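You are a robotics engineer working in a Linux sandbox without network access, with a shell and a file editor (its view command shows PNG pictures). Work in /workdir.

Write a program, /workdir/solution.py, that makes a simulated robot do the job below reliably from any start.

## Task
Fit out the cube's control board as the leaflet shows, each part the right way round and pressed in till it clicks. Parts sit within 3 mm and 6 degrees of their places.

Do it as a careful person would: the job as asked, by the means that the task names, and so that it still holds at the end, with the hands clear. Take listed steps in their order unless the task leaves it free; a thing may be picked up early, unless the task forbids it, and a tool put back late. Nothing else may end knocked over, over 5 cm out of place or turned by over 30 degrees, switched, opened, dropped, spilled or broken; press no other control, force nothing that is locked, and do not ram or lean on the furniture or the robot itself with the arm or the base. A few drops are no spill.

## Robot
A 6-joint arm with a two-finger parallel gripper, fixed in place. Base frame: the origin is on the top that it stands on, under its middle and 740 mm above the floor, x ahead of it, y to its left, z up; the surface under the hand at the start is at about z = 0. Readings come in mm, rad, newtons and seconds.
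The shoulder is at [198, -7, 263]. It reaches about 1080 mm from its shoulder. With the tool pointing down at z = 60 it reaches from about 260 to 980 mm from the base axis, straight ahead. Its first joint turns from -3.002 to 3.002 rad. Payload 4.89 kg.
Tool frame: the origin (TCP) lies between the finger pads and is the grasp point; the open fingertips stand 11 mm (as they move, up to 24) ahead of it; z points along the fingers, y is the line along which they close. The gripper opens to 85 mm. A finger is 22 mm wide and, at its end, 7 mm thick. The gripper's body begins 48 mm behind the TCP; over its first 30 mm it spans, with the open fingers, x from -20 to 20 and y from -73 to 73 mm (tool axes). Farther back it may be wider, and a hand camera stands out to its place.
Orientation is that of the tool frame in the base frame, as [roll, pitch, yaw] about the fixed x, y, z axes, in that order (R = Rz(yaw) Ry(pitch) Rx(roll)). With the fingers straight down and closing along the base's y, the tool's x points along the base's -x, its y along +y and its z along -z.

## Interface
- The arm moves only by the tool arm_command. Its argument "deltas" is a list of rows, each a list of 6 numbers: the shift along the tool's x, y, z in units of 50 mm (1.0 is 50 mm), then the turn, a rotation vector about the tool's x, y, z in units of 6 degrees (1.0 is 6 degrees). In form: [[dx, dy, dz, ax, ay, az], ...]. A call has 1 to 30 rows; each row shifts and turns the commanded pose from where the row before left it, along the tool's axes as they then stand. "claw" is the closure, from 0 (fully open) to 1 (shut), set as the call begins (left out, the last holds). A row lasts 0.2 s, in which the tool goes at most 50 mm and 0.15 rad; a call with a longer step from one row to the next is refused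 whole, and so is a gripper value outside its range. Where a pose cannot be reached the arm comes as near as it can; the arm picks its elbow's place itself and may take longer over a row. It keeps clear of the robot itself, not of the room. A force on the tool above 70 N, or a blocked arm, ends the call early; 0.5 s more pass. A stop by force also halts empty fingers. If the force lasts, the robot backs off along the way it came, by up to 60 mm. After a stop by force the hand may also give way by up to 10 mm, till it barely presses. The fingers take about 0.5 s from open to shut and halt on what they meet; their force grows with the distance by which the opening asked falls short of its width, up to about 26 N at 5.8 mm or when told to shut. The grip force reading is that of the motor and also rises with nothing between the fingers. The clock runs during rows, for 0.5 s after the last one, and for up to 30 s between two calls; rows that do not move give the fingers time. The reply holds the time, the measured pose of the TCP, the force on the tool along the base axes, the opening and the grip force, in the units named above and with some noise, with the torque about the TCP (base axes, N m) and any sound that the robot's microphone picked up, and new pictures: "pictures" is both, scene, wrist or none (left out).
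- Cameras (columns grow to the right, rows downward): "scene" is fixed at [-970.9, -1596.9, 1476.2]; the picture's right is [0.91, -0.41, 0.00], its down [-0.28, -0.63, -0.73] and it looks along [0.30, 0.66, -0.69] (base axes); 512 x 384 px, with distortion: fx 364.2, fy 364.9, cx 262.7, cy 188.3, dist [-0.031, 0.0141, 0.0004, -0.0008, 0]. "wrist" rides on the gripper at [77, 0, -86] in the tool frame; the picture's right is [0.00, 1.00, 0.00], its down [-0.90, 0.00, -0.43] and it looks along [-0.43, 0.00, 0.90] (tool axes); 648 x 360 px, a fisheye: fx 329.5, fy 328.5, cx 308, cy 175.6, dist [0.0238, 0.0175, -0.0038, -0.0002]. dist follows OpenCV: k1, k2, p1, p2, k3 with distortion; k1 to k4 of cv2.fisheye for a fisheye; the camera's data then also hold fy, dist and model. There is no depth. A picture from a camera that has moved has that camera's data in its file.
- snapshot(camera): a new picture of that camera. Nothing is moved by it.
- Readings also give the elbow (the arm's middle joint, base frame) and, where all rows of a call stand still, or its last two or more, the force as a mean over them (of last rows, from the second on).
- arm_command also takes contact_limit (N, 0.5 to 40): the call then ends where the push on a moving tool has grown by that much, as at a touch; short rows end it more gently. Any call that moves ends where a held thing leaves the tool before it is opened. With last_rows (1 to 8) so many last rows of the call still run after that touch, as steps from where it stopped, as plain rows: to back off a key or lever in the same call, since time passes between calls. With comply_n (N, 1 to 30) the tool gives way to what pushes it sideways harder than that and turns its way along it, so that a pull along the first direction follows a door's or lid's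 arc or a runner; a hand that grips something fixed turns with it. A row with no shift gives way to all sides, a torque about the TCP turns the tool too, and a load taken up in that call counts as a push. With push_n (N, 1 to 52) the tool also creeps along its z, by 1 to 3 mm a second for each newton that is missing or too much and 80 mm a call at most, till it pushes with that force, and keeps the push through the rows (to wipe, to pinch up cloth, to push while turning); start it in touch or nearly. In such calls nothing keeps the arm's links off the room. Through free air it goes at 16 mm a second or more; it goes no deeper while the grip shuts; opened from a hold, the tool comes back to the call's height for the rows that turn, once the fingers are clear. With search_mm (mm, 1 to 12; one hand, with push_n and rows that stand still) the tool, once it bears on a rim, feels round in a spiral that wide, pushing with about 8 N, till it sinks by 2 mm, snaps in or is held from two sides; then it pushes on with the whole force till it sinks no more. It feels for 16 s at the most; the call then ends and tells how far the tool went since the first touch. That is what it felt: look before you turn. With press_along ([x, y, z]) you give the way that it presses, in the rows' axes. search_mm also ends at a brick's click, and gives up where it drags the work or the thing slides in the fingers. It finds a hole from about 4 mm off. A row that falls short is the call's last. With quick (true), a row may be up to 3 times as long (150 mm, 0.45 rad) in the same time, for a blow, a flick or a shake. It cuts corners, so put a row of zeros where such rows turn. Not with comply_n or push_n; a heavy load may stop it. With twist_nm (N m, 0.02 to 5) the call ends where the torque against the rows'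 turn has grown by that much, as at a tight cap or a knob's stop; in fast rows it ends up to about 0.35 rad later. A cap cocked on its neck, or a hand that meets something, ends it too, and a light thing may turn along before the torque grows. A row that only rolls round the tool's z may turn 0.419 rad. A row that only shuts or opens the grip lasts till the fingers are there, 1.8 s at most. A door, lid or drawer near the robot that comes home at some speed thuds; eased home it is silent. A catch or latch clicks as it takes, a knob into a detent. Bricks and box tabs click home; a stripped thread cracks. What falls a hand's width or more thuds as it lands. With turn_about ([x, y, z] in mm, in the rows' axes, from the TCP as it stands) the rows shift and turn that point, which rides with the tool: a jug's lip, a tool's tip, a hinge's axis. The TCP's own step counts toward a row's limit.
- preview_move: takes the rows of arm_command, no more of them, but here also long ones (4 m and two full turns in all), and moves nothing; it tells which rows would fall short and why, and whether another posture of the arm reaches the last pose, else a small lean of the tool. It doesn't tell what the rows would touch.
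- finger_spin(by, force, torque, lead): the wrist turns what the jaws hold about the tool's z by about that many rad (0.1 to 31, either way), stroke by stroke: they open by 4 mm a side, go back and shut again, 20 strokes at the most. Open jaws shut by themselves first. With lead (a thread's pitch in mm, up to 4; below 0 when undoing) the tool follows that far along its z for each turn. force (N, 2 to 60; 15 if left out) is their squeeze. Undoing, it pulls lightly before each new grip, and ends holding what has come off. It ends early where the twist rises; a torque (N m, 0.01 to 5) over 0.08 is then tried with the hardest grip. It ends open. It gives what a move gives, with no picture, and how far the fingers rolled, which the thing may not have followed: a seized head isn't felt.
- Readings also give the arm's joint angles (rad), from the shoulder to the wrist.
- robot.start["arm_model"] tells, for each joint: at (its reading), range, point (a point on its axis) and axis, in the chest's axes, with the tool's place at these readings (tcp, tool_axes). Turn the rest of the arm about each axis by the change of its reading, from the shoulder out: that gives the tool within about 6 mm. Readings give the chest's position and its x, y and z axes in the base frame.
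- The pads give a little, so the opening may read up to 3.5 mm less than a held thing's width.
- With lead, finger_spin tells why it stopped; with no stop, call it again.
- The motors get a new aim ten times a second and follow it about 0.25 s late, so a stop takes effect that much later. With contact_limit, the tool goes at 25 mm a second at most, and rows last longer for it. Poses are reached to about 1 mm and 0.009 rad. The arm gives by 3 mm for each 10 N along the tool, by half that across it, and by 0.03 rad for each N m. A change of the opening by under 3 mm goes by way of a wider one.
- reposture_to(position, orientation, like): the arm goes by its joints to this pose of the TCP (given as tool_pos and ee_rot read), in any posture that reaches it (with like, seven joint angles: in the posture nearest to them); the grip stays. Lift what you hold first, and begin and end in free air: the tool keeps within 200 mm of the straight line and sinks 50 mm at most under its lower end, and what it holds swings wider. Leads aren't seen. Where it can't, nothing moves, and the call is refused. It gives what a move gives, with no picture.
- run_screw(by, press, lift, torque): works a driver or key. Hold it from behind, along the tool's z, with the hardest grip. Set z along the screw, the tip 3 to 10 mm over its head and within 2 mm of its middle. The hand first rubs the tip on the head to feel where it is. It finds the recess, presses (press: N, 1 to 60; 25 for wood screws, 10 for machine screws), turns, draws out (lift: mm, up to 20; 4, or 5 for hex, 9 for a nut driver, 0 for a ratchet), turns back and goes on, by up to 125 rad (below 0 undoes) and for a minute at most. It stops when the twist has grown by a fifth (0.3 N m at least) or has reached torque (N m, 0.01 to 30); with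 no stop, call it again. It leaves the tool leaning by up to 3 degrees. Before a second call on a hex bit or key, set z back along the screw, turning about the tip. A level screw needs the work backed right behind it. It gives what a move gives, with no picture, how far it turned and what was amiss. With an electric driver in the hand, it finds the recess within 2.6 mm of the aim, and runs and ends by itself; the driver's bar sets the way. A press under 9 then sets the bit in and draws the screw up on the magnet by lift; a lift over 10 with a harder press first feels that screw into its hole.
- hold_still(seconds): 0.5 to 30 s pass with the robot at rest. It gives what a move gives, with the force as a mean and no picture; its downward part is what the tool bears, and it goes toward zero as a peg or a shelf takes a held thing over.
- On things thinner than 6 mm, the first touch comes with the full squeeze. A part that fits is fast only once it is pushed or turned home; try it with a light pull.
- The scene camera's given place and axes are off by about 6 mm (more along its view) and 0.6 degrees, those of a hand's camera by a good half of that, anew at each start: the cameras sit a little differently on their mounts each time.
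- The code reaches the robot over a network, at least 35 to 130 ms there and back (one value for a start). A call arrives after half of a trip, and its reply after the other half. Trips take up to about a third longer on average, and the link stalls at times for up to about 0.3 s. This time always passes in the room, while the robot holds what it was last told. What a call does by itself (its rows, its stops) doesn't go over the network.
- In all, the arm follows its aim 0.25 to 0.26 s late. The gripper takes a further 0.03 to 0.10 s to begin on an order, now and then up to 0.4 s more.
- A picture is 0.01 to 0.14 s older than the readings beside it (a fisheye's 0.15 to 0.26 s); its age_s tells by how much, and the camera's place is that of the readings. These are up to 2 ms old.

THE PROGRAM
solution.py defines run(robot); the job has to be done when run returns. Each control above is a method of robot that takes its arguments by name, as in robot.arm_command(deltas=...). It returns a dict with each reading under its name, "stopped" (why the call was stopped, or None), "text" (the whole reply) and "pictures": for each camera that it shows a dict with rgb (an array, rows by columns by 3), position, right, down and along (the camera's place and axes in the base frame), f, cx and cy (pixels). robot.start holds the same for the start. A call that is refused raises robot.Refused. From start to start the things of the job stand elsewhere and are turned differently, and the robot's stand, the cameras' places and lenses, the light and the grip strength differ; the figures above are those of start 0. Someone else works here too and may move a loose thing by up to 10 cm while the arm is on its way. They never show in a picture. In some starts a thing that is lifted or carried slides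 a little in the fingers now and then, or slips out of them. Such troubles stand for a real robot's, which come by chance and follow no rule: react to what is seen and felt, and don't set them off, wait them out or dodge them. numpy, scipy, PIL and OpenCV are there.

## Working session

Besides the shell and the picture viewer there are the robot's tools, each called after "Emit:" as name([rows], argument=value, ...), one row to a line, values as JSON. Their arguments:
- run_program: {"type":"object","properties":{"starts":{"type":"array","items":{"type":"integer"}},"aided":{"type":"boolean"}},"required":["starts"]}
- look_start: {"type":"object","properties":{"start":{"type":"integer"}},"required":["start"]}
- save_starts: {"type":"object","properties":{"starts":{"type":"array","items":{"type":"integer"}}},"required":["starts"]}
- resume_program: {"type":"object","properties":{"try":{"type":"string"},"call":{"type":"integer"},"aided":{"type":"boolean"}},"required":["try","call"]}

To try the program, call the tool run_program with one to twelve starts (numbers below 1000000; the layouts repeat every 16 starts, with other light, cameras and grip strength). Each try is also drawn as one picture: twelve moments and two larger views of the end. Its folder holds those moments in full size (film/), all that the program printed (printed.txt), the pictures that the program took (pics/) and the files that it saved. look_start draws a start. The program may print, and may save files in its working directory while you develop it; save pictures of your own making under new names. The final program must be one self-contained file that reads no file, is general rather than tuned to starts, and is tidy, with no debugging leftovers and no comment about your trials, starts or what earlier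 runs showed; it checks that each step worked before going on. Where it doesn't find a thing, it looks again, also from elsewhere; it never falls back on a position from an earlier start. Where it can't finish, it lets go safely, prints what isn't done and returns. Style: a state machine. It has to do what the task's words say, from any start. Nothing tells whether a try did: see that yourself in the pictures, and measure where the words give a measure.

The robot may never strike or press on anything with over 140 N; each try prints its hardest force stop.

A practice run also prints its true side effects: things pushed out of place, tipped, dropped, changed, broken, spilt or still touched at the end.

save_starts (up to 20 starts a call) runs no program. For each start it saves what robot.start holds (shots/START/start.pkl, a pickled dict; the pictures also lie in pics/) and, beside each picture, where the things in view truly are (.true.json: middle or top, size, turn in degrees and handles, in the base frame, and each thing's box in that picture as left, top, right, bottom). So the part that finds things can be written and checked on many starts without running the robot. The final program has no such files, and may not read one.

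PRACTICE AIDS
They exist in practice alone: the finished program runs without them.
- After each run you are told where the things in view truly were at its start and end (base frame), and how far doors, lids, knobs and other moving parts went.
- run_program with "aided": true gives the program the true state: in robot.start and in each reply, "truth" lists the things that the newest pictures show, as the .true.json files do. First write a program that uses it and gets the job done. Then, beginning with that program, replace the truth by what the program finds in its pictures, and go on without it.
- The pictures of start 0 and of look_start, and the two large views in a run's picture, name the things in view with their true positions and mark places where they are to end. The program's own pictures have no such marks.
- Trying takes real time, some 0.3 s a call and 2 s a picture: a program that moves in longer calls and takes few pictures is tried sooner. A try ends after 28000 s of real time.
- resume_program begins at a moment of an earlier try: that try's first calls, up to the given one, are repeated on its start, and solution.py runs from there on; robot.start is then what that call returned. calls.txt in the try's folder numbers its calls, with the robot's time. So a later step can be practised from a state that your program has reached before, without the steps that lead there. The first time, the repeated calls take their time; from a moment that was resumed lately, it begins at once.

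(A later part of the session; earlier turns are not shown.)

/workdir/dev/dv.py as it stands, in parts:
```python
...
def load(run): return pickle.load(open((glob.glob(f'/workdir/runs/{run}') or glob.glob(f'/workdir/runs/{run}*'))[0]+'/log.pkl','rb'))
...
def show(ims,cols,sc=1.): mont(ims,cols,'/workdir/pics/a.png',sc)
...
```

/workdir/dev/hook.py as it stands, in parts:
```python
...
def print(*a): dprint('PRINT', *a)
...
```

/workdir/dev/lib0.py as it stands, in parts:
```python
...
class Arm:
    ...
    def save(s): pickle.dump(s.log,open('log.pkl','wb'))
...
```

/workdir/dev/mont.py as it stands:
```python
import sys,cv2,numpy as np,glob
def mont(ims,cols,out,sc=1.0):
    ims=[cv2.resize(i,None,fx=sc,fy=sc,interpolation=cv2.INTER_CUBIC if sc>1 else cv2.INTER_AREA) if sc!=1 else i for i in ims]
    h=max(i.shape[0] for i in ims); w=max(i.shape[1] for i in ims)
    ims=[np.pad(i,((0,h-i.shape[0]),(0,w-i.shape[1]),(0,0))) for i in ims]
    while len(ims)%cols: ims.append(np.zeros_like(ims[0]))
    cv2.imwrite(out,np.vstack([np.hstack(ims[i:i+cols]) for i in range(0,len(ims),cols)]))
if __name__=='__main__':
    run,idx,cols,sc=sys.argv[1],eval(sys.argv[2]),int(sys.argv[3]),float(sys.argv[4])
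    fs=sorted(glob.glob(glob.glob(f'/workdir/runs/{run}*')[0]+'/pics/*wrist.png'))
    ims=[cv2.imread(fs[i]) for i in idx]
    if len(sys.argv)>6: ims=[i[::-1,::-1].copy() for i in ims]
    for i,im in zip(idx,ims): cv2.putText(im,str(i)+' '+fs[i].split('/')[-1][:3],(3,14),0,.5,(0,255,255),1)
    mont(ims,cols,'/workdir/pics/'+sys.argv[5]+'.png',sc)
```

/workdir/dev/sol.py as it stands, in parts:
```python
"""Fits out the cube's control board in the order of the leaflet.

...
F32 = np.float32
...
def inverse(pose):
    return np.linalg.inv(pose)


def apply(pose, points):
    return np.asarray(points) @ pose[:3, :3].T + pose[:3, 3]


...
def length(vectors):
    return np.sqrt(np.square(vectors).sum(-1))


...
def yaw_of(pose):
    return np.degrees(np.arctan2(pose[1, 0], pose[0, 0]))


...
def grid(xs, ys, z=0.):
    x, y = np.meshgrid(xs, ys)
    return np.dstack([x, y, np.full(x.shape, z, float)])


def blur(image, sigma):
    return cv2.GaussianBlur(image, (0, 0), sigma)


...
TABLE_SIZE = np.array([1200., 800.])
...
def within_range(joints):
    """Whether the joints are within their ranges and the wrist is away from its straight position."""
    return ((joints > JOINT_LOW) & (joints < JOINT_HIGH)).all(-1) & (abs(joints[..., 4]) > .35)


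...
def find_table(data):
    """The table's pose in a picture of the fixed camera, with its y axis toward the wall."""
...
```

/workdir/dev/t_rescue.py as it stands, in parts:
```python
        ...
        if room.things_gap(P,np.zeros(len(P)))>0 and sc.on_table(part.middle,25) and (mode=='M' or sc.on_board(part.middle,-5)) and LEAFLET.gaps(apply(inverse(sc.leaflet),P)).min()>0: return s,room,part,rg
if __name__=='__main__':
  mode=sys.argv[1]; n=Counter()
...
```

```bash
cd /workdir; cat src/80_arm.py; cat src/60_room.py
```

```text
# ------------------------------------------------------------------------------ moving the arm

class Setback(Exception):
    """A step didn't have the effect that it should have had."""


class Touch(Setback):
    """The hand, or what it holds, met something sooner than was planned."""


class Arm:
    """The robot's controls and its latest readings."""

    def __init__(self, robot):
        self.robot, self.lens, self.shut, self.latched, self.clicks = robot, np.zeros(10), False, False, 0
        self.read(robot.start)

    def read(self, reply):
        self.tool = shifted(*reply['tool_pos'])
        self.tool[:3, :3] = Rotation.from_euler('xyz', reply['ee_rot']).as_matrix()
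        readings = np.delete(reply['joint angles'], 2)
        joints = joints_for(self.tool, np.sign(readings[4]))
        self.joints = joints if abs(joints - readings).max() < .1 else readings
        self.opening, self.force = reply['grip_width'], np.array(reply.get('mean force', reply['ft_force']))
        self.stopped, self.fell_short = reply['stopped'], any(key.startswith('out of reach') for key in reply)
        heard = str(reply.get('heard', ''))
        if 'snap' in heard or 'pop' in heard:
            self.latched = heard.rfind('snap') > heard.rfind('pop')
            self.clicks += heard.count('snap') - heard.count('pop')
        if 'wrist' in reply['pictures']:
            self.picture = Picture(reply['pictures']['wrist'], self.lens, self.tool, self.joints, self.opening)

    def rows_along(self, tools, step):
        rows, here = [], self.tool
        for tool in tools:
            change, here = inverse(here) @ tool, tool
            turn = Rotation.from_matrix(change[:3, :3]).as_rotvec()
            count = int(max(length(change[:3, 3]) / step, length(turn) / .148)) + 1
            for i in range(count):
                shift = Rotation.from_rotvec(-turn * i / count).apply(change[:3, 3])
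                rows.append((np.r_[shift / 50, np.degrees(turn) / 6] / count).tolist())
        return rows

    def move(self, tools, step=48., limit=None, opening=None, look=False):
        """Goes through these poses, step mm to a row. With a limit (N) it stops at a touch, and tells whether it did."""
        tools, options = list(tools), {}
        if limit:
            options['contact_limit'] = float(limit)
        if opening is not None:
            options['claw'], self.shut = float(np.clip(1 - opening / 85, 0, 1)), opening == 0
        while True:
            count = max(n for n in range(min(len(tools), 28) + 1) if len(self.rows_along(tools[:n], step)) <= 28)
            rows, tools = self.rows_along(tools[:max(count, 1)], step)[:28], tools[count:]
            if not tools and (look or not rows):
                rows += [[0.] * 6] * 2
            self.read(self.robot.arm_command(deltas=rows, pictures='wrist' if look and not tools else 'none', **options))
            if self.fell_short or self.stopped and not (limit and 'as much as was asked' in self.stopped):
                raise Setback(self.stopped or 'the arm fell short of a pose')
            if self.stopped or not tools:
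                return bool(self.stopped)

    def shift(self, vector, **options):
        return self.move([shifted(*vector) @ self.tool], **options)

    def weigh(self):
        self.read(self.robot.hold_still(seconds=1))
        return -self.force[2]


# ------------------------------------------------------------------------------- keeping clear

CLEAR_HEIGHT, ABOVE_LEAFLET = 52., 290.
TIGHT, ROOMY = 7., 24.  # the least and the wanted room between the arm and itself, the leaflet or the wall
FLIPS = (1, -1)
Access = namedtuple('Access', 'cost tool flip opening way')  # way: shifts of the tool, from free air down to none
NO_ACCESS = Access(np.inf, None, None, None, None)


def hand_directions(leans, step):
    """Tool orientations all round the vertical, upright and leaning to all sides."""
    tilts = [np.eye(4)] + [turned('z', side) @ turned('x', lean) @ turned('z', -side) for lean in leans for side in range(0, 360, 45)]
    return np.array([tilt @ turned('z', yaw) @ POINTING_DOWN for tilt in tilts for yaw in range(0, 360, step)])


class Room:
    """The free space in a scene, and the ways through it for an arm that now has these joint angles."""

    def __init__(self, scene, joints, without=None, tight=TIGHT):
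        self.scene, self.joints, self.tight = scene, joints, tight
        self.floor = ABOVE_LEAFLET if scene.leaflet is None else CLEAR_HEIGHT
        self.things = [thing for thing in scene.things(without) if thing[0] not in (BOARD, LEAFLET)]
        if scene.board is not None:
            self.things += [(Shape(*BOARD.solids[:2]), scene.board, 0)]
            self.things += [(place.kind.socket, scene.socket_pose(place), 0) for place in PLACES]
        self.middles = np.reshape([apply(pose, shape.middle) for shape, pose, _ in self.things], (-1, 3))
        self.radii = np.array([shape.radius + doubt for shape, _, doubt in self.things])

    def arm_gaps(self, joints, hand):
        """For each posture, the least room to the robot itself, the table, the leaflet and the wall."""
        centres, hand = link_centres(joints), apply_each(tool_pose(joints), hand)
        points, radii = np.hstack([centres, hand]), np.r_[LINK_RADII, np.zeros(hand.shape[1])]
        gaps = TABLE_SIZE[1] / 2 - 10 - apply(inverse(self.scene.table), points)[..., 1]
        if self.scene.leaflet is not None:
            gaps = np.minimum(gaps, LEAFLET.gaps(apply(inverse(self.scene.leaflet), points)) - 3)
        return np.min([self_gaps(joints, hand), (gaps - radii).min(1), (centres[..., 2] - LINK_RADII).min(1) - 25], 0)

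    def things_gap(self, points, radii, reach=5.):
        """The least room between balls and the things on the table, as far as it is less than reach."""
        low = points[:, 2] - radii < CLEAR_HEIGHT
        points, radii, least = points[low], radii[low], reach
        near = cdist(self.middles, points) < self.radii[:, None] + radii + reach
        for index in np.flatnonzero(near.any(1)):
            (shape, pose, doubt), these = self.things[index], near[index]
            least = min(least, (shape.gaps(apply(inverse(pose), points[these])) - radii[these]).min() - doubt)
        return least

    def pose_costs(self, tools, flip, opening, slack=0.):
        """How awkward each tool pose is for the arm; infinite where it can't be taken."""
        joints, costs = joints_for(tools, flip), np.full(tools.shape[:-2], np.inf)
        usable = within_range(joints)
        if usable.any():
            joints = joints[usable]
            gaps = slack + np.concatenate([self.arm_gaps(joints[i:i + 200], hand_outline(opening)) for i in range(0, len(joints), 200)])
            spare = np.minimum(joints - JOINT_LOW, JOINT_HIGH - joints).min(1)
            costs[usable] = (np.where(gaps < self.tight, np.inf, (np.maximum(ROOMY - gaps, 0) / 6) ** 2) + np.maximum(1 - spare / .08, 0)
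                             + (lean_of(tools[usable]) / 42) ** 2 + .3 * (flip < 0) + (flip * self.joints[4] < 0))
        return costs

    def access(self, tool, flip, width, plays, level, load=None, straight=3.):
        """How the hand gets to a pose by a thing of this width that rests on this level, opened by one of plays."""
        points, radii = hand_balls(width)
        points = apply(tool, points)
        if (points[:, 2] - radii).min() < -.3:
            return NO_ACCESS
        free = abs(points[:, 2] - level - 1) > 1.4
        shut_gap, options = self.things_gap(points[free], radii[free]), []
        for play in plays if shut_gap > 1 else ():
            points, radii = hand_balls(min(width + play, 85))
            points = apply(tool, points)
            free = abs(points[:, 2] - level - 1) > 1.4
            gap = min(shut_gap, self.things_gap(points[free], radii[free]))
            if gap > 1:
                options.append(((1.6 / gap) ** 2 + .6 * (plays[0] / play - 1), min(width + play, 85)))
            if gap == shut_gap:
                break
        if not options:
            return NO_ACCESS
        cost, opening = min(options)
        points, radii = hand_balls(opening)
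        if load is not None:
            points, radii = np.vstack([points, load]), np.r_[radii, np.zeros(len(load))]
        rise, first = max(CLEAR_HEIGHT - level, 12) * UP, straight * UP
        aside = unit((.2 * unit(tool[:3, 3]) - tool[:3, 2]) * (1, 1, 0))
        for out in (0, 45, 100):
            way = [rise + out * aside, first + out * aside, first, 0 * UP] if out else [rise, first, 0 * UP]
            tools = np.array([shifted(*shift) @ tool for a, b in zip(way, way[1:]) for shift in np.linspace(a, b, 4)])
            awkward = self.pose_costs(tools, flip, opening).max()
            if awkward < np.inf and (not out or min(self.things_gap(apply(pose, points), radii) for pose in tools[1:-4]) > .8):
                return Access(cost + awkward + out / 50, tool, flip, opening, way)
        return NO_ACCESS

    def stretch(self, start, end, hand):
        """The tool poses of a direct move between two postures, or None if it isn't free."""
        count = int(max(length(np.subtract(*tool_pose([start, end])[:, :3, 3])) / 40, abs(end - start).sum() / .14)) + 2
        postures = np.linspace(start, end, count)
        options = [postures]
        if start[4] * end[4] > 0:
            tools = tool_pose(postures)
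            tools[:, :3, 3] = np.linspace(tools[0, :3, 3], tools[-1, :3, 3], count)
            level = joints_for(tools, np.sign(start[4]))
            if within_range(level[1:-1]).all() and abs(np.diff(level, axis=0)).max() < .25:
                options.insert(0, level)
        elif not np.allclose(np.delete(start, 4), np.delete(end, 4)):
            return None
        for postures in options:
            tools, gaps = tool_pose(postures), self.arm_gaps(postures, hand)
            heights = apply_each(tools, hand)[..., 2].min(1)
            if gaps.min() > min(ROOMY, gaps[0], gaps[-1]) - 1 and heights.min() > min(self.floor, heights[0], heights[-1]) - 4:
                return list(tools)

    def stopovers(self, start, goal):
        """Postures to go by: above both ends, nearer to the open table, and those where the wrist can bend over."""
        hub = (SHOULDER + 480 * unit((apply(self.scene.table, (0, -100, 0)) - SHOULDER) * (1, 1, 0))) * (1, 1, 0)
        for joints in (start, goal):
            tool, flip = tool_pose(joints), np.sign(joints[4])
            for share, rise in ((0, 20), (0, 70), (0, 150), (0, 290), (.3, 15), (.4, 110), (1, 50), (1, 260)):
                pose = shifted(*share * (hub - tool[:3, 3]) * (1, 1, 0) + rise * UP) @ tool
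                yield joints_for(pose, flip)
                yield np.r_[joints_for(shifted(*pose[:3, 3]) @ POINTING_DOWN, flip)[:5], joints[5]]
            for swing in (0, -.4, .4):
                base = joints_for(shifted(*hub) @ POINTING_DOWN, 1)[0] + swing
                yield np.array([base, 0, 1.9, 1.9 - np.pi / 2, .5 * flip, (start[5] + goal[5]) / 2])

    def elbow_room(self, points):
        """How far points on the table are from the things, the leaflet, the robot's stand and the table's edge."""
        scene = self.scene
        edge = (TABLE_SIZE / 2 - abs(apply(inverse(scene.table), points)[..., :2])).min(-1)
        tall = np.minimum(STAND.gaps(points + 70 * UP), LEAFLET.gaps(apply(inverse(scene.leaflet), points)))
        return np.min([edge / 2, tall / 2] + [shape.gaps(apply(inverse(pose), points)) for shape, pose, _ in self.things], 0)

    def clutter_between(self, places):
        """For each two places, how much of the straight way between them doesn't lead over bare table."""
        cells = square(self.scene.table[:3, 3], 750, 10, 5)
        cluttered, ways = self.elbow_room(cells) < 22, np.linspace(places[:, None], places, 40)
        column, row, _ = np.moveaxis(np.clip((ways - cells[0, 0]) / 10 + .5, 0, len(cells) - 1).astype(int), -1, 0)
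        return cluttered[row, column].mean(0) * length(places[:, None] - places)

    def bypasses(self, joints):
        """Postures like this one over the bare table round it."""
        tool = tool_pose(joints)
        tools = np.array([shifted(*far * turned('z', side)[:3, 0]) @ tool for far in (70, 130, 230) for side in range(0, 360, 30)])
        return joints_for(tools[self.elbow_room(tools[:, :3, 3] * (1, 1, 0)) > 25], np.sign(joints[4]))

    def route(self, goal, hand, laden=False, detours=0):
        """The tool poses of the shortest free way to a posture, or None.

        A load is kept over bare table where that can be. Detours are further postures round both ends to go by.
        """
        nearby = np.random.default_rng(0).normal((self.joints, goal), (.15, .15, .15, .3, .3, .3), (detours, 2, 6)).reshape(-1, 6)
        stops = [*self.stopovers(self.joints, goal), *(self.bypasses(goal) if laden else ()), *nearby]
        stops = np.array([joints for joints in stops if within_range(joints)] + [goal])
        stops = stops[(self.arm_gaps(stops, hand) > ROOMY - 6) & (apply_each(tool_pose(stops), hand)[..., 2].min(1) > self.floor - 3)]
        nodes = np.vstack([self.joints, goal, stops])
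        places, ways = tool_pose(nodes)[:, :3, 3], {}
        efforts = cdist(nodes, nodes, 'cityblock') + cdist(places, places) / 300 + .1 + (self.clutter_between(places) / 30 if laden else 0)
        queue = [(0, 0, 0, 0)]
        while queue and 1 not in ways:
            _, spent, node, before = heapq.heappop(queue)
            tools = None if node in ways else self.stretch(nodes[before], nodes[node], hand)
            if tools:
                ways[node] = ways[before] + tools[1:] if node else []
                for other in set(range(len(nodes))) - set(ways):
                    total = spent + efforts[node, other]
                    heapq.heappush(queue, (total + min(efforts[other] + efforts[1]), total, other, node))
        return ways.get(1)

    def route_to_best(self, tools, costs, hand):
        """The way to the cheapest of these tool poses that can be reached, or None."""
        costs = np.where(apply_each(tools, hand)[..., 2].min(1) < self.floor, np.inf, costs)
        tools, costs = tools[costs < np.inf], costs[costs < np.inf]
        joints = np.vstack([joints_for(tools, flip) for flip in FLIPS])
        costs = np.concatenate([costs + self.pose_costs(tools, flip, 85, -8) for flip in FLIPS])
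        costs += np.nan_to_num(abs(joints - self.joints).sum(1)) / 8
        for index in np.argsort(costs)[:6]:
            route = self.route(joints[index], hand) if costs[index] < np.inf else None
            if route:
                return route

    def close_views(self, point, radius, distance, earlier=()):
        """Tool poses that show what is round a point from a slant, with costs; best from other sides than earlier."""
        sight = turned('y', -30)[:3, 2]
        tools = np.vstack([shifted(*point) @ hand_directions((20, 40, 60), 20) @ shifted(*-CAMERA[:3, 3] - far * distance * sight)
                           for far in (1, 1.25, 1.6)])
        lines = (tools @ CAMERA)[:, :3, 3] - point
        ways = lines / length(lines)[:, None]
        costs = 4 * (length(lines) / distance - 1) + ((np.degrees(np.arcsin(ways[:, 2])) - 56) / 20) ** 2
        for picture in earlier:
            costs += 3 * np.exp(-(length(ways - unit(picture.eye - point)) / .5) ** 2)
        shares = np.linspace(.1, .9, 12)
        passed = point + lines[:, None] * shares[:, None]
        hidden = np.minimum(STAND.gaps(passed), LEAFLET.gaps(apply(inverse(self.scene.leaflet), passed))) / (radius * (1 - shares) + 3)
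        return tools, np.where((hidden.min(1) < .1) | (ways[:, 2] < .45), np.inf, costs + 8 * np.maximum(1 - hidden.min(1), 0))
```

```bash
cd /workdir/dev; cat > t_cast.py <<'E'
from dv import *
ids=sorted(int(os.path.basename(os.path.dirname(d))) for d in glob.glob('/workdir/shots/*/start.pkl'))
S={i:pickle.load(open(f'/workdir/shots/{i}/start.pkl','rb')) for i in ids}
if __name__=='__main__':
    cam=sys.argv[1]; ims=[]
    for i in sorted(ids,key=lambda i:(i%16,i)):
        im=cv2.resize(S[i]['pictures'][cam]['rgb'][...,::-1],(162,90) if cam=='wrist' else (160,120),interpolation=cv2.INTER_AREA); cv2.putText(im,str(i),(2,12),0,.4,(0,0,255)); ims.append(im)
    show(ims,12)
E
python t_cast.py wrist
```

```text
(no output)
```

View /workdir/pics/a.png

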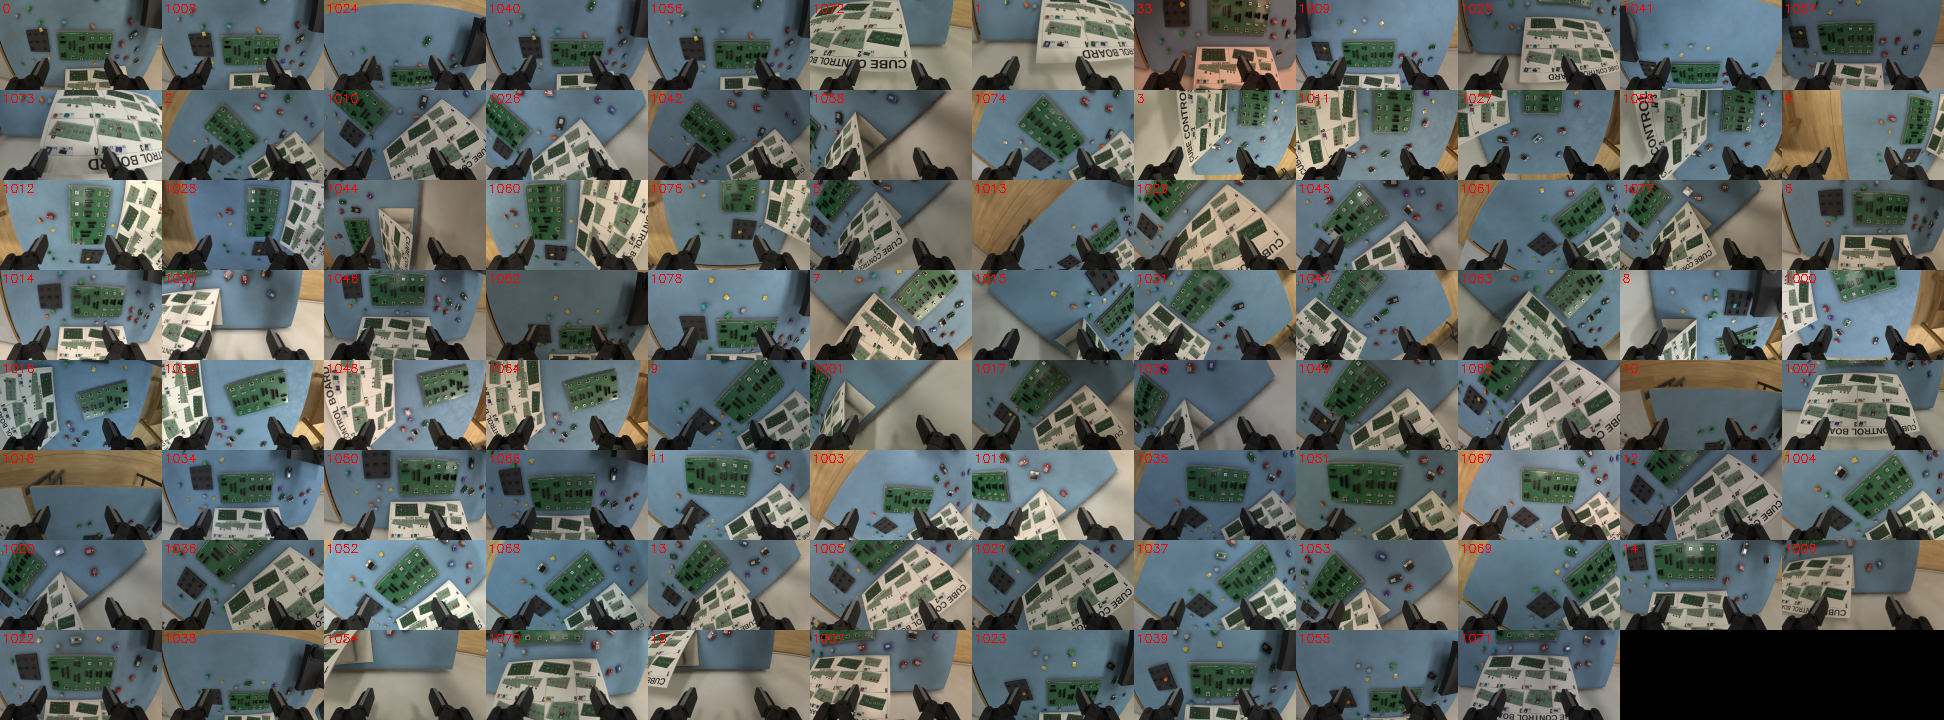

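```bash
cd /workdir/dev; cat > t_tab.py <<'E'
from t_cast import *
def proj(data,points):
    seen = (points - data['position']) @ np.c_[data['right'], data['down'], data['along']]
    slopes = seen[..., :2] / np.maximum(seen[..., 2:], 1)
    stretch = np.polyval([data['dist'][1], data['dist'][0], 1], length(slopes) ** 2)[..., None]
    return slopes * stretch * (data['f'], data['fy']) + (data['cx'], data['cy'])
if __name__=='__main__':
  ims=[]; res={}
  for i in sorted(ids,key=lambda i:(i%16,i)):
    d=S[i]['pictures']['scene']; T=find_table(d); im=d['rgb'][...,::-1].copy()
    tr=json.load(open(f'/workdir/shots/{i}/pics/000_scene.true.json')); tr=tr if isinstance(tr,list) else tr.get('things',tr)
    b=[t for t in tr if t['name']=='control board']
    if T is not None:
        c=apply(T,np.array([(x*TABLE_SIZE[0]/2,y*TABLE_SIZE[1]/2,0) for x,y in((-1,-1),(1,-1),(1,1),(-1,1))])); cv2.polylines(im,[proj(d,c).astype(np.int32)],True,(0,255,0),1)
        if b: res.setdefault(i%16,[]).append((i,*apply(inverse(T),np.array(b[0]['centre'],float))[:2].round().astype(int).tolist(),round((b[0]['yaw']-yaw_of(T)+90)%180-90)))
    else: print(i,'NONE')
    im=cv2.resize(im,(160,120),interpolation=cv2.INTER_AREA); cv2.putText(im,str(i),(2,12),0,.4,(0,0,255)); ims.append(im)
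  for k,v in res.items():
    m=np.median(np.array(v)[:,1:],0); print(k,m,[(r[0],*(r[1:]-m).astype(int).tolist()) for r in v if abs(r[1:]-m)[:2].max()>20 or abs(r[3]-m[2])>2])
  show(ims,12)
E
time python t_tab.py
```

```text
1069 NONE
0 [-10.  30.   0.] [(0, -10, -30, 0), (1024, 21, 0, -1)]
1 [-10.  30.   0.] [(1009, 30, 10, 0)]
2 [ 72. -72. -90.] [(1026, 13, -2, 179), (1042, -7, 21, 0), (1074, -28, 0, 0)]
3 [ 0. 25.  0.] [(3, -20, -25, 0)]
4 [ 0. 40.  0.] [(4, 0, -30, 0), (1076, 0, -40, 0)]
5 [-17.5   5.   -5. ] [(1029, -24, 18, 0), (1045, -24, 18, 0)]
6 [-4.5 40.   0. ] []
7 [ 29.  -9. -86.] [(1015, -50, -7, 0), (1031, 21, 21, 0), (1047, -71, -71, 0), (1063, 28, 0, 0)]
8 [ 12. -83. -73.] [(1000, 50, 0, 0), (1032, 0, -30, 0), (1064, 0, 30, 0)]
9 [-6. 39.  4.] []
10 [15.5 80.   2. ] [(1034, -21, 0, 0), (1050, 28, -20, 0)]
11 [ 10.5 -52.  -49.5] [(11, 21, 3, 0), (1003, -41, 25, 0)]
12 [-16.   33.5  -1. ] [(1020, 29, -4, -1), (1068, -21, 3, 0)]
13 [-38.  39.  -3.] [(1005, -30, 0, 1)]
14 [ 5. 40.  0.] []
15 [ 5.5 30.   0. ] []
real	1m18.674s
user	1m18.086s
sys	0m0.541s
```

View /workdir/pics/a.png

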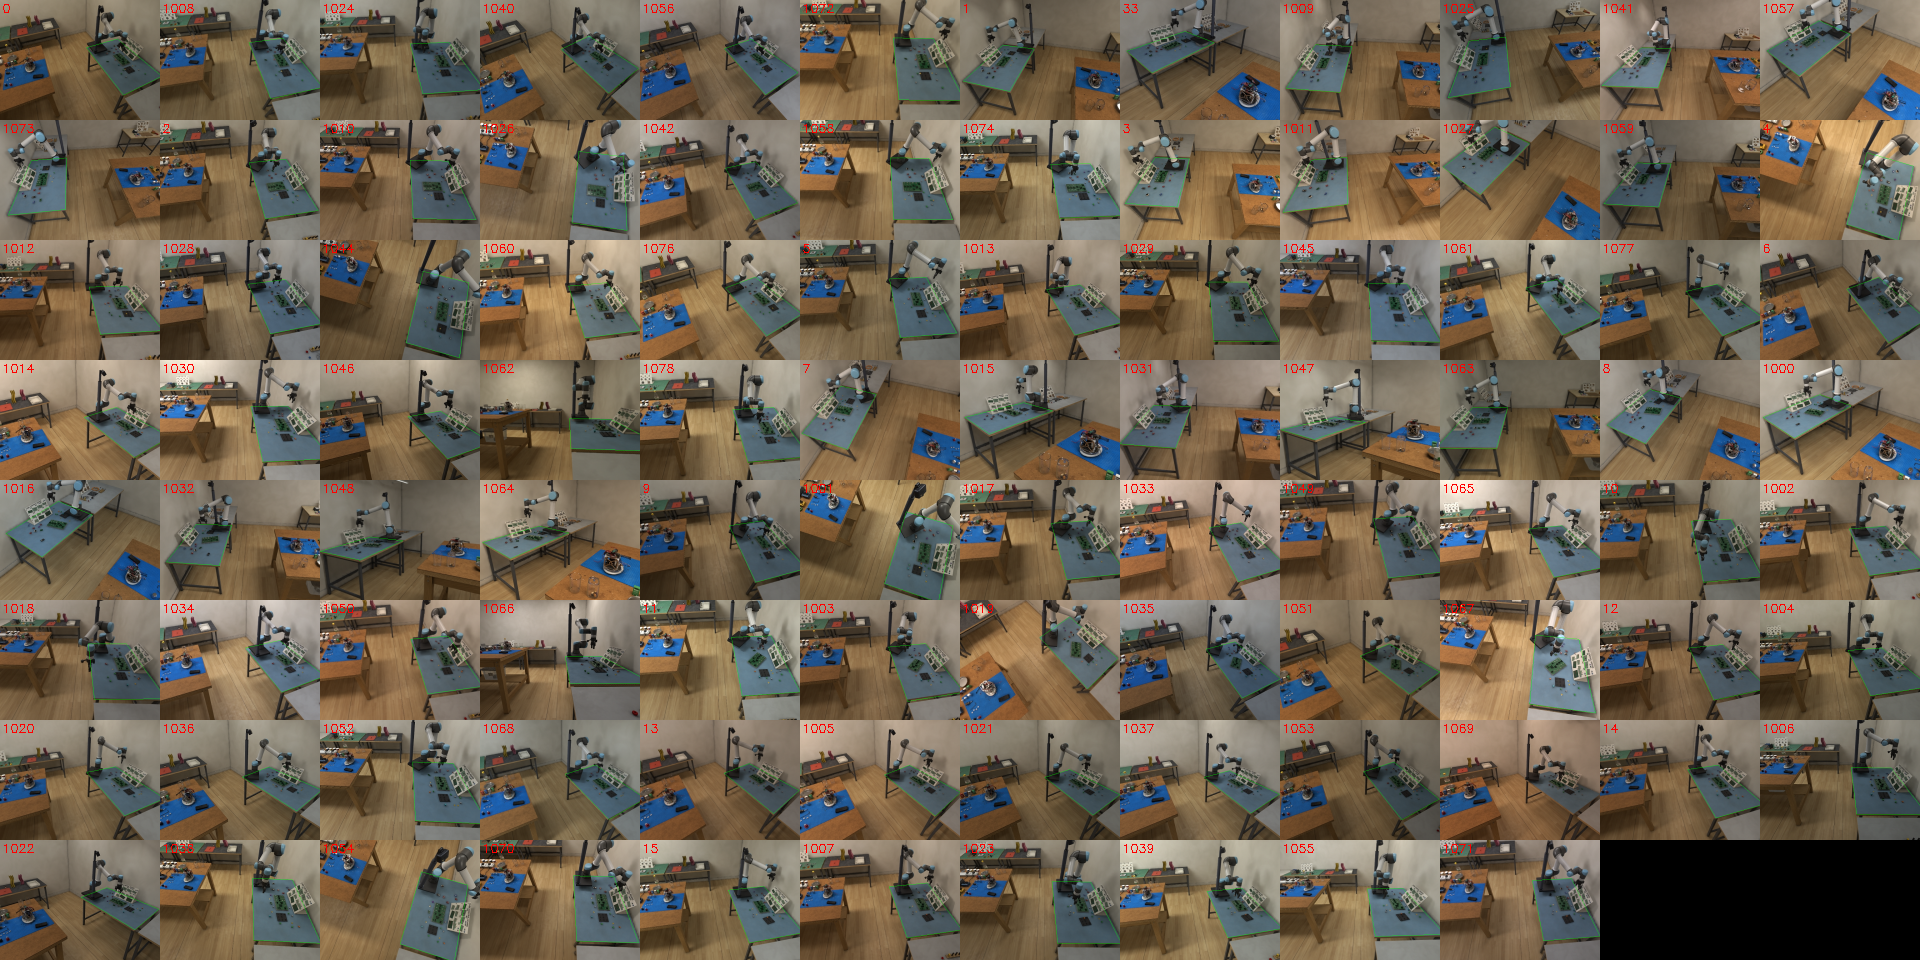

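```bash
cd /workdir/dev; grep -n "TABLE_SIZE =\|^LEAFLET\|^TABLE\|TABLE_SIZE," ../src/*.py; cat > t_tab2.py <<'E'
from t_tab import *
rows=[]
for i in ids:
    d=S[i]['pictures']['scene']; T=find_table(d) if i!=1069 else find_table(S[1053]['pictures']['scene'])
    im=blur(d['rgb'],.8)+3; bl=np.log(im[...,2]/im[...,0]); gr=np.log(im[...,1]/im[...,0])
    px=proj(d,apply(T,grid(np.linspace(-.45,.45,40)*TABLE_SIZE[0],np.linspace(-.45,.45,20)*TABLE_SIZE[1],0))).astype(F32)
    t=cv2.remap(np.dstack([bl,gr]).astype(F32),px,None,cv2.INTER_LINEAR).reshape(-1,2); t=t[t[:,0]!=0]
    rows.append((i,np.percentile(t[:,0],65),np.percentile(t[:,1],65),np.median(bl),np.median(gr),np.percentile(bl,75)))
r=np.array(rows); np.save('tab2.npy',r)
for n,v in (('tab',r[:,1]),('tabg',r[:,2]),('med',r[:,3]),('medg',r[:,4]),('tab-med',r[:,1]-r[:,3]),('tabg-medg',r[:,2]-r[:,4]),('tab-75',r[:,1]-r[:,5])): print(n,np.percentile(v,[0,3,25,50,75,97,100]))
E
python t_tab2.py
```

```text
../src/20_things.py:7:TABLE_SIZE = np.array([1200., 800.])
../src/20_things.py:117:LEAFLET = Shape(box('white', 420, 160, 0, 325, 0, 80))  # the panel and the space under it, from its front edge
../src/20_things.py:118:LEAFLET_LEAN = turned('x', -35)
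../src/25_colours.py:5:TABLE_COLOUR, GREENNESS = np.array([110., 138., 158.]), np.array([-.5, 1, -.5], F32)
../src/50_finding.py:155:    pose, score = best_placement(blue, points, [(-1, *TABLE_SIZE + 120, 0, 0), (1, *TABLE_SIZE, 0, 0)], range(180))
tab [0.11 0.18 0.26 0.3  0.33 0.41 0.46]
tabg [0.08 0.13 0.17 0.2  0.22 0.25 0.27]
med [nan nan nan nan nan nan nan]
medg [nan nan nan nan nan nan nan]
tab-med [nan nan nan nan nan nan nan]
tabg-medg [nan nan nan nan nan nan nan]
tab-75 [nan nan nan nan nan nan nan]/workdir/dev/t_tab2.py:5: RuntimeWarning: divide by zero encountered in divide
  im=blur(d['rgb'],.8)+3; bl=np.log(im[...,2]/im[...,0]); gr=np.log(im[...,1]/im[...,0])
/workdir/dev/t_tab2.py:5: RuntimeWarning: divide by zero encountered in log
  im=blur(d['rgb'],.8)+3; bl=np.log(im[...,2]/im[...,0]); gr=np.log(im[...,1]/im[...,0])
/workdir/dev/t_tab2.py:5: RuntimeWarning: invalid value encountered in divide
  im=blur(d['rgb'],.8)+3; bl=np.log(im[...,2]/im[...,0]); gr=np.log(im[...,1]/im[...,0])
```

```bash
cd /workdir/dev; sed -i "s/blur(d\['rgb'\],.8)+3;/blur(d['rgb'],.8)+3.;/" t_tab2.py; python t_tab2.py; cat ../src/10_geometry.py | sed -n 1,75p; grep -n "STAND\|MAST" ../src/30_body.py
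```

```text
tab [0.11 0.18 0.26 0.3  0.33 0.41 0.46]
tabg [0.08 0.13 0.17 0.2  0.22 0.25 0.27]
med [-0.64 -0.56 -0.29 -0.23 -0.19 -0.12 -0.04]
medg [-0.23 -0.2  -0.12 -0.09 -0.06 -0.04 -0.01]
tab-med [0.43 0.47 0.5  0.52 0.56 0.83 0.86]
tabg-medg [0.24 0.26 0.27 0.28 0.3  0.39 0.4 ]
tab-75 [0.35 0.36 0.38 0.42 0.44 0.47 0.48]
"""Fits out the cube's control board in the order of the leaflet.

A state machine (class Job, at the end) surveys the table with the wrist camera, calibrates that
camera on the board, and then takes each part through look, pick, carry, insert, press and check.
Lengths are in mm. A pose is a 4 x 4 matrix in the base frame unless its name says otherwise.
"""
import contextlib
import functools
import heapq
import itertools
from collections import Counter, namedtuple
from dataclasses import dataclass

import cv2
import numpy as np
from scipy.optimize import least_squares
from scipy.spatial import ConvexHull
from scipy.spatial.distance import cdist
from scipy.spatial.transform import Rotation

F32 = np.float32
UP = np.array([0., 0., 1.])


# ------------------------------------------------------------------------------------ geometry

def shifted(x=0., y=0., z=0.):
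    pose = np.eye(4)
    pose[:3, 3] = x, y, z
    return pose


def turned(axis, degrees):
    i, j = {'x': (1, 2), 'y': (2, 0), 'z': (0, 1)}[axis]
    c, s = np.cos(np.radians(degrees)), np.sin(np.radians(degrees))
    pose = np.eye(4)
    pose[i, i], pose[i, j], pose[j, i], pose[j, j] = c, -s, s, c
    return pose


def flat_pose(x, y, yaw):
    return shifted(x, y) @ turned('z', yaw)


def twisted(shift, rotation_vector):
    pose = shifted(*shift)
    pose[:3, :3] = cv2.Rodrigues(np.asarray(rotation_vector, float))[0]
    return pose


def part_way(a, b, share):
    change = inverse(a) @ b
    return a @ twisted(share * change[:3, 3], share * Rotation.from_matrix(change[:3, :3]).as_rotvec())


def inverse(pose):
    return np.linalg.inv(pose)


def apply(pose, points):
    return np.asarray(points) @ pose[:3, :3].T + pose[:3, 3]


def apply_each(poses, points):
    return points @ poses[:, :3, :3].swapaxes(1, 2) + poses[:, None, :3, 3]


def length(vectors):
    return np.sqrt(np.square(vectors).sum(-1))


def unit(vector):
    return vector / length(vector)


11:MAST_PLACE, MAST_RADIUS = np.array([-85., -168.]), 30
12:STAND = Shape(PLATE, rod('black', 225, 0, 68), rod('black', 2 * MAST_RADIUS, 100, 1200, *MAST_PLACE))
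13:MAST_CENTRES = np.array([(*MAST_PLACE, z) for z in range(100, 700, 25)])
130:    return np.min([(STAND.gaps(centres[:, moving]) - LINK_RADII[moving]).min(-1), STAND.gaps(hand).min(-1),
```

```bash
cd /workdir/dev; cat ed.py; grep -n "Picture(" *.py ../src/*.py | cut -c1-150; sed -n 75,140p ../src/10_geometry.py; cat ../src/70_grasps.py
```

```text
import re
class F:
    def __init__(s,n):
        import glob; s.p=n if '/' in n else glob.glob(f'/workdir/src/{n}*')[0]; s.s=open(s.p).read()
    def __enter__(s): return s
    def __exit__(s,*a):
        if a[0] is None: open(s.p,'w').write(s.s)
    def r(s,a,b):
        assert a in s.s,('missing',a); s.s=s.s.replace(a,b)
    def fn(s,name,new):
        """replace a def/class (any indent) by new text"""
        m=re.search(r'^( *)(def|class) '+name+r'\b.*\n(?:(?:\1 +.*)?\n)*',s.s,re.M); assert m,name
        old=m.group(0); tail=old[len(old.rstrip('\n')):]
        s.s=s.s[:m.start()]+(new.strip('\n')+tail if new.strip() else '')+s.s[m.end():]
dv.py:12:def pic(o,lens): return Picture(o['pictures']['wrist'],lens,toolof(o),np.delete(o['joint angles'],2),o['grip_width'])
rv.py:6:        o=s.L[i]; d=o['pictures']['wrist']; return Picture(dict(d,rgb=cv2.imdecode(d['png'],1)),s.lens,toolof(o),np.delete(o['joint angles'],2
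sol.py:1645:            self.picture = Picture(reply['pictures']['wrist'], self.lens, self.tool, self.joints, self.opening)
sol.py:1793:        gains = np.array([self.unseen @ share_seen(Picture(arm.picture.data, arm.lens, tool, posture_for(tool), 85)) for tool in tools])
../src/80_arm.py:33:            self.picture = Picture(reply['pictures']['wrist'], self.lens, self.tool, self.joints, self.opening)
../src/90_job.py:112:        gains = np.array([self.unseen @ share_seen(Picture(arm.picture.data, arm.lens, tool, posture_for(tool), 85)) for tool in 

def yaw_of(pose):
    return np.degrees(np.arctan2(pose[1, 0], pose[0, 0]))


def angle_between(a, b):
    """The turn from one pose to another, in degrees."""
    return np.degrees(np.arccos(np.clip((np.sum(a[:3, :3] * b[:3, :3]) - 1) / 2, -1, 1)))


def lean_of(tools):
    return np.degrees(np.arccos(np.clip(-tools[..., 2, 2], -1, 1)))


def grid(xs, ys, z=0.):
    x, y = np.meshgrid(xs, ys)
    return np.dstack([x, y, np.full(x.shape, z, float)])


def blur(image, sigma):
    return cv2.GaussianBlur(image, (0, 0), sigma)


POINTING_DOWN = turned('y', 180)
CORNERS = np.array(list(itertools.product((0, 1), repeat=3)))
Solid = namedtuple('Solid', 'paint round low high')


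def box(paint, width, depth, bottom, top, x=0., y=0.):
    return Solid(paint, False, (x - width / 2, y - depth / 2, bottom), (x + width / 2, y + depth / 2, top))


def rod(paint, diameter, bottom, top, x=0., y=0.):
    return box(paint, diameter, diameter, bottom, top, x, y)._replace(round=True)


def surface_points(solid, spacing):
    axes = [np.linspace(-1, 1, int(np.ceil((b - a) / spacing)) + 1) for a, b in zip(solid.low, solid.high)]
    points = np.stack(np.meshgrid(*axes), -1).reshape(-1, 3)
    points = points[(abs(points) == 1).any(1)]
    if solid.round:
        points[:, :2] /= np.maximum(length(points[:, :2]), 1)[:, None]
    return solid.low + (points + 1) / 2 * np.subtract(solid.high, solid.low)


class Shape:
    """A thing made of boxes and upright rods, in its own frame."""

    def __init__(self, *solids):
        self.solids = solids
        self.low = np.array([s.low for s in solids], float)
        self.high = np.array([s.high for s in solids], float)
        self.corners = self.low[:, None] + CORNERS * (self.high - self.low)[:, None]
        self.middle = (self.low.min(0) + self.high.max(0)) / 2
        self.radius = length(self.corners - self.middle).max()
        self.round = np.array([s.round for s in solids])

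    def gaps(self, points):
        """The distance of each point from the shape; below 0 inside it."""
        offsets, half = abs(points[..., None, :] - (self.low + self.high) / 2), (self.high - self.low) / 2
        if self.round.any():
            offsets[..., self.round, 0], offsets[..., self.round, 1] = length(offsets[..., self.round, :2]), 0
        return (length(np.maximum(offsets - half, 0)) + np.minimum((offsets - half).max(-1), 0)).min(-1)


# ------------------------------------------------------------------------------ choosing grasps

Grasp = namedtuple('Grasp', 'cost tool width height')  # tool: in the part's frame; height: of the pads over its rest
Plan = namedtuple('Plan', 'cost grasp pick drop')
NO_PLAN = Plan(np.inf, None, None, None)
PICK_PLAYS, DROP_PLAYS = (14, 8, 5), (7, 4)
PAD_HALF_WIDTH = 11.


@functools.lru_cache(maxsize=None)
def grasps_for(kind, up):
    """The grasps of a part that has this direction of its own upward: a list for each direction of the hand."""
    up, low, high = unit(np.array(up)), kind.shape.low[0], kind.shape.high[0]
    centre, groups = (low + high) / 2, []
    rest = (kind.shape.corners @ up).min()
    top = (kind.shape.corners[0] @ up).max() - rest
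    heights, offsets = np.meshgrid(np.arange(2.5, top - 2, 2) if top > 7.5 else [0.], np.arange(-24, 24.1), indexing='ij')
    for axis, side, lean in itertools.product((0, 1), (1, -1), range(-60, 61, 5)):
        closing = side * np.eye(3)[axis]
        if abs(closing @ up) > (.1 if kind.body.round and abs(up[2]) < .5 else .75):
            continue
        half = (high - low) / 2 * (UP if kind.body.round else 1 - abs(closing))
        face = surface_points(Solid(None, False, -half, half), 1.)
        normal = unit(up - closing * (closing @ up))
        across = np.cross(normal, closing)
        axes = np.c_[across, closing, -normal] @ turned('y', lean)[:3, :3]
        width = round(high[axis] - low[axis], 1)
        dip = PAD_HALF_WIDTH * abs(axes[:, 0] @ up) + (width / 2 + 11) * abs(closing @ up)
        tips = ((rest + heights + dip - centre @ up) / (normal @ up))[..., None] * normal + offsets[..., None] * across
        on_pad = (face - tips[..., None, :]) @ axes
        inside = np.minimum(PAD_HALF_WIDTH - abs(on_pad[..., 0]), -on_pad[..., 2])
        bite, shares = inside.max(-1), (inside > 0) / np.maximum((inside > 0).sum(-1, keepdims=True), 1)
        middle = shares @ face
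        spread = shares @ np.square(face).sum(1) - np.square(middle).sum(-1)
        costs = 9 / np.maximum(bite, .1) ** 2 + 6 / (spread + .1) + (length((middle + centre)[..., :2]) / (2 + length(half[:2]) / 4)) ** 2
        costs += np.where(bite > (3.4 if kind.stiff else 2.4), .5 / (1 + heights) + (offsets / 30) ** 2, np.inf)
        group = []
        for i, best in enumerate(costs.argmin(1)):
            for j in best + np.array((0, -2, 2, -4, 4) if top <= 7.5 else (0, -3, 3, -7, 7)):
                if 0 <= j < costs.shape[1] and costs[i, j] < 6:
                    tool = shifted(*centre + tips[i, j] - fingertip(width) * axes[:, 2])
                    tool[:3, :3] = axes
                    group.append(Grasp(costs[i, j], tool, width, heights[i, j]))
        if group:
            groups.append(sorted(group, key=lambda grasp: grasp.cost))
    return groups


def grasps_at(kind, pose):
    return grasps_for(kind, tuple(pose[2, :3].round(2)))


class Site:
    """The poses that a part may have at one spot, each with its cost, and how the hand gets at them."""

    def __init__(self, room, kind, poses, plays, extras=0., straight=4.):
        self.room, self.kind, self.poses, self.plays, self.straight = room, kind, np.array(poses), plays, straight
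        self.extras = extras + np.zeros(len(poses))
        self.estimates, self.accesses = {}, {}

    def estimate(self, groups, flip):
        """Roughly the least cost for each pose and each direction of the hand."""
        if (id(groups), flip) not in self.estimates:
            tools = self.poses[:, None] @ np.array([group[0].tool for group in groups])
            width = min(group[0].width for group in groups)
            self.estimates[id(groups), flip] = self.room.pose_costs(tools, flip, width, 8) + self.extras[:, None]
        return self.estimates[id(groups), flip]

    def access(self, grasp, flip, estimates=None):
        if (id(grasp), flip) not in self.accesses:
            best, load = NO_ACCESS, apply(inverse(grasp.tool), self.kind.points)
            if estimates is None:
                estimates = self.room.pose_costs(self.poses @ grasp.tool, flip, grasp.width) + self.extras
            for index in np.argsort(estimates):
                if estimates[index] + .2 < best.cost:
                    pose = self.poses[index]
                    level = apply(pose, self.kind.shape.corners)[..., 2].min()
                    access = self.room.access(pose @ grasp.tool, flip, grasp.width, self.plays, level, load, self.straight)
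                    best = min(best, access._replace(cost=access.cost + self.extras[index]), key=lambda option: option.cost)
            self.accesses[id(grasp), flip] = best
        return self.accesses[id(grasp), flip]


def lying_site(room, kind, pose):
    turns = kind.turns if kind.body.round and abs(pose[2, 2]) > .99 else kind.turns[:1]
    return Site(room, kind, [pose @ turn for turn in turns[:3]], PICK_PLAYS)


def socket_site(room, place):
    """The part pushed home in its socket or, where the fingers have no room for that, most of the way."""
    kind, seated = place.kind, room.scene.seated_pose(place)
    shorts, extras = ((3,), (0,)) if kind.stiff else ((0, 3), (0, 1.5))
    poses = [shifted(z=short) @ seated @ turn for short in shorts for turn in kind.turns]
    return Site(room, kind, poses, DROP_PLAYS, np.repeat(extras, len(kind.turns)), kind.travel + 2)


def best_transfer(source, target, limit=np.inf):
    """The cheapest plan to take a part from one site to another in one grasp."""
    groups, best, options = grasps_at(source.kind, source.poses[0]), NO_PLAN, []
    for flip in FLIPS if groups else ():
        here, there = source.estimate(groups, flip), target.estimate(groups, flip)
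        options += [(here[:, i].min() + there[:, i].min() + grasp.cost, grasp, flip, here[:, i], there[:, i])
                    for i in np.flatnonzero(here.min(0) + there.min(0) < limit) for grasp in groups[i]]
    for estimate, grasp, flip, here, there in sorted(options, key=lambda option: option[0]):
        if estimate + .4 > min(best.cost, limit):
            break
        known, its = (source, here) if len(source.accesses) > len(target.accesses) else (target, there)
        if estimate - its.min() + known.access(grasp, flip, its).cost < min(best.cost, limit):
            pick, drop = source.access(grasp, flip, here), target.access(grasp, flip, there)
            best = min(best, Plan(grasp.cost + pick.cost + drop.cost, grasp, pick, drop), key=lambda plan: plan.cost)
    return best


def free_spots(room, near, count):
    """Points of the bare table where a part can be set down and taken up again with ease."""
    points = square(room.scene.table[:3, 3], 720, 20, 8).reshape(-1, 3)
    costs = (55 / np.maximum(room.elbow_room(points), 1)) ** 2 + length(points - near) / 600
    costs += ((length(points[:, :2] - SHOULDER[:2]) - 540) / 200) ** 2
    spots = []
    for _ in range(count):
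        spots.append(points[costs.argmin()] * (1, 1, 0))
        costs[length(points - spots[-1]) < 110] = np.inf
    return spots


def lifting_cost(room, kind, pose):
    site = lying_site(room, kind, pose)
    return best_transfer(site, site).cost


def laid_out(spots, rests):
    return [flat_pose(*spot[:2], yaw) @ rest for spot in spots for rest in rests for yaw in range(0, 360, 30)]


def plan_transfer(room, part, place):
    """A plan for the part, and whether it ends in the socket or only where a better grasp can be had."""
    def is_same(rest):
        return any((rest @ turn)[2, :3] @ part.pose[2, :3] > .98 for turn in kind.turns)

    def is_better(rest):
        return rest[2, 2] > part.pose[2, 2] + .3

    if part.wedged:
        return plan_levering(room, part), False
    kind = part.kind
    source, socket = lying_site(room, kind, part.pose), socket_site(room, place)
    direct = best_transfer(source, socket)
    if direct.cost < 4.5 or lifting_cost(room, kind, part.pose) == np.inf:
        return direct, True
    rests = [rest for rest in kind.rests if not (kind.top_heavy and abs(rest[2, 2]) > .9)]
    rests += [kind.resting(turned('x', 10) @ rest) for rest in rests if .2 < rest[2, 2] < .35]  # from there it settles
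    spots, best, least = free_spots(room, (part.middle + socket.poses[0, :3, 3]) / 2, 3), None, direct.cost - 2
    righted = Site(room, kind, laid_out(spots[:1], [rest for rest in rests if is_better(rest)]), PICK_PLAYS)
    for rest in sorted(rests, key=lambda rest: -rest[2, 2] - .25 * is_same(rest)):
        for pose in laid_out(spots, [rest]):
            stage = lying_site(room, kind, pose)
            onward = min(best_transfer(stage, socket, least - 1).cost, 60 - 10 * rest[2, 2] if is_better(rest) else np.inf)
            if min(onward, least) > 80 and len(righted.poses):
                onward = 80 + best_transfer(stage, righted, least - 81).cost
            plan = best_transfer(source, stage, least - onward) if onward < least else NO_PLAN
            if plan.cost + onward < least:
                best, least = plan, plan.cost + onward
        if least < (16 if is_better(rest) else np.inf):
            break
    return (best, False) if best else (direct, True)


def plan_set_down(room, kind, grasp):
    """The access to a free spot where the held part can be laid down as nearly as possible the way it is held."""
    held = tool_pose(room.joints) @ inverse(grasp.tool)
    rests = [rest @ turn for rest in kind.rests for turn in kind.turns[:2]]
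    poses = laid_out(free_spots(room, held[:3, 3], 3), rests)
    extras = np.array([3. * (kind.top_heavy and abs(pose[2, 2]) > .9) + 1 - pose[2, 2] for pose in poses])
    site = Site(room, kind, poses + [shifted(z=4) @ pose for pose in poses], DROP_PLAYS, np.r_[extras, extras + 3])
    return site.access(grasp, np.sign(room.joints[4]))


def pointing_at(room, point):
    """Poses of the shut hand whose lowest spot is at a point, as (cost, tool, flip), the cheapest first."""
    tools = hand_directions((15, 30, 45, 60), 30)
    corners = apply_each(tools, np.array([(x, y, fingertip(0)) for x in (-PAD_HALF_WIDTH, PAD_HALF_WIDTH) for y in (-7.5, 7.5)]))
    lowest = corners[..., 2:] < corners[..., 2:].min(1, keepdims=True) + .01
    tools[:, :3, 3] = point - (corners * lowest).sum(1) / lowest.sum(1)
    options = []
    for flip in FLIPS:
        travel = np.nan_to_num(abs(joints_for(tools, flip) - room.joints).sum(1)) / 8
        options += zip(room.pose_costs(tools, flip, 0) + travel, tools, [flip] * len(tools))
    return sorted((option for option in options if option[0] < np.inf), key=lambda option: option[0])


def plan_press(room, place):
    """The access for the shut fingertips to the crown of a part in its socket."""
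    kind, seated, best = place.kind, room.scene.seated_pose(place), NO_ACCESS
    crown = apply(seated, kind.crown)
    taller = [solid for solid in kind.shape.solids if solid.high[2] > kind.crown[2] + .5]
    for cost, tool, flip in pointing_at(room, crown):
        if cost < best.cost and not (taller and Shape(*taller).gaps(apply(inverse(seated) @ tool, hand_balls(0)[0])).min() < 1.5):
            access = room.access(tool, flip, 0, (.1,), crown[2])
            best = min(best, access._replace(cost=max(access.cost, cost)), key=lambda option: option.cost)
    return best


def plan_levering(room, part):
    """A plan that tips a part over its foot, along the holder's pockets and as far as there is room; best toward the holder's middle."""
    foot, holder = apply(part.pose, 3 * UP), room.scene.holder
    inward, angles = -np.sign(apply(inverse(holder), foot)[0]) * holder[:3, 1], np.radians(np.arange(-85, 86, 10))
    poses = np.array([twisted(foot + 4 * abs(angle) * UP, angle * inward) @ shifted(*-foot) @ part.pose for angle in angles])
    tipped = Site(room, part.kind, poses, DROP_PLAYS, 25 * abs(poses[:, 2, 2] - .1) + 4 * (angles < 0))
    return best_transfer(lying_site(room, part.kind, part.pose), tipped)


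def possible_nudges(room, part, random):
    """Random accesses for the shut fingertips beside a part, each with a direction and how far it can push that way."""
    def free_travel(points, radii, way, least, most):
        return next((far for far in range(0, most, 2) if room.things_gap(points + (far + 2) * way, radii) < least), most)

    points, (hand, radii) = apply(part.pose, part.kind.points), hand_balls(0)
    level, top = points[:, 2].min(), points[:, 2].max()
    core, no_room = part.middle + (points - part.middle) * (.6, .6, 1) + 2 * UP, np.zeros(len(points))  # its corners swerve
    least = min(room.things_gap(core, no_room), 1) - 1
    ways = [(way, free_travel(core, no_room, way, least, 60)) for way in (turned('z', side)[:3, 0] for side in range(0, 360, 10))]
    ways, hands = [(way, far) for way, far in ways if far > 3], pointing_at(room, part.middle)
    for _ in range(8000 if ways and hands else 0):
        (way, far), (_, tool, flip) = ways[random.integers(len(ways))], hands[int(len(hands) * random.random() ** 2)]
        aside, height = random.normal(0, part.kind.shape.radius / 3), random.uniform(level + 1.5, max(top - 2, level + 1.5))
        tool = shifted(*aside * np.cross(way, UP) + (height - part.middle[2]) * UP) @ tool
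        balls = apply(tool, hand)
        back, low = 0, balls[balls[:, 2] < top + 3]
        while (gap := min(part.gap(low).min(), part.gap(low + 5 * UP).min())) < 1.5:
            back, low = back + 2 - gap, low - (2 - gap) * way
        if back > 4 and (far := free_travel(balls - (back + 2) * way, radii, way, 1, far + 4) - 4) > 3:
            access, end = (room.access(shifted(*ahead * way) @ tool, flip, 0, (.1,), level) for ahead in (-back, far + 2 - back))
            if access.cost + end.cost < np.inf:
                yield access._replace(cost=access.cost + (aside / 4) ** 2 + (height - level) / 4), way, far


def plan_nudge(room, part, random):
    """The access for the shut fingertips beside a part, and the shift that pushes it to where it has more room."""
    options = []
    for access, way, most in itertools.islice(possible_nudges(room, part, random), 40):
        for far in {min(most, far) for far in (16, 36, 60)}:
            middle = part.middle + far * way
            cramped = abs(length((middle - SHOULDER)[:2]) - 500) / 2 - 2 * min(room.elbow_room(middle + 5 * UP), 40) - far / 2
            options.append((cramped + access.cost + random.normal(0, 3), access, (far + 2) * way))
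    tried = []
    for _, access, push in sorted(options, key=lambda option: option[0]):
        if len(tried) < 14 and all(length(push - other) > 5 for _, other in tried):
            tried.append((access, push))
            if lifting_cost(room, part.kind, shifted(*push) @ part.pose) < 8:
                return access, push
    return tried[0] if tried else (NO_ACCESS, None)
```

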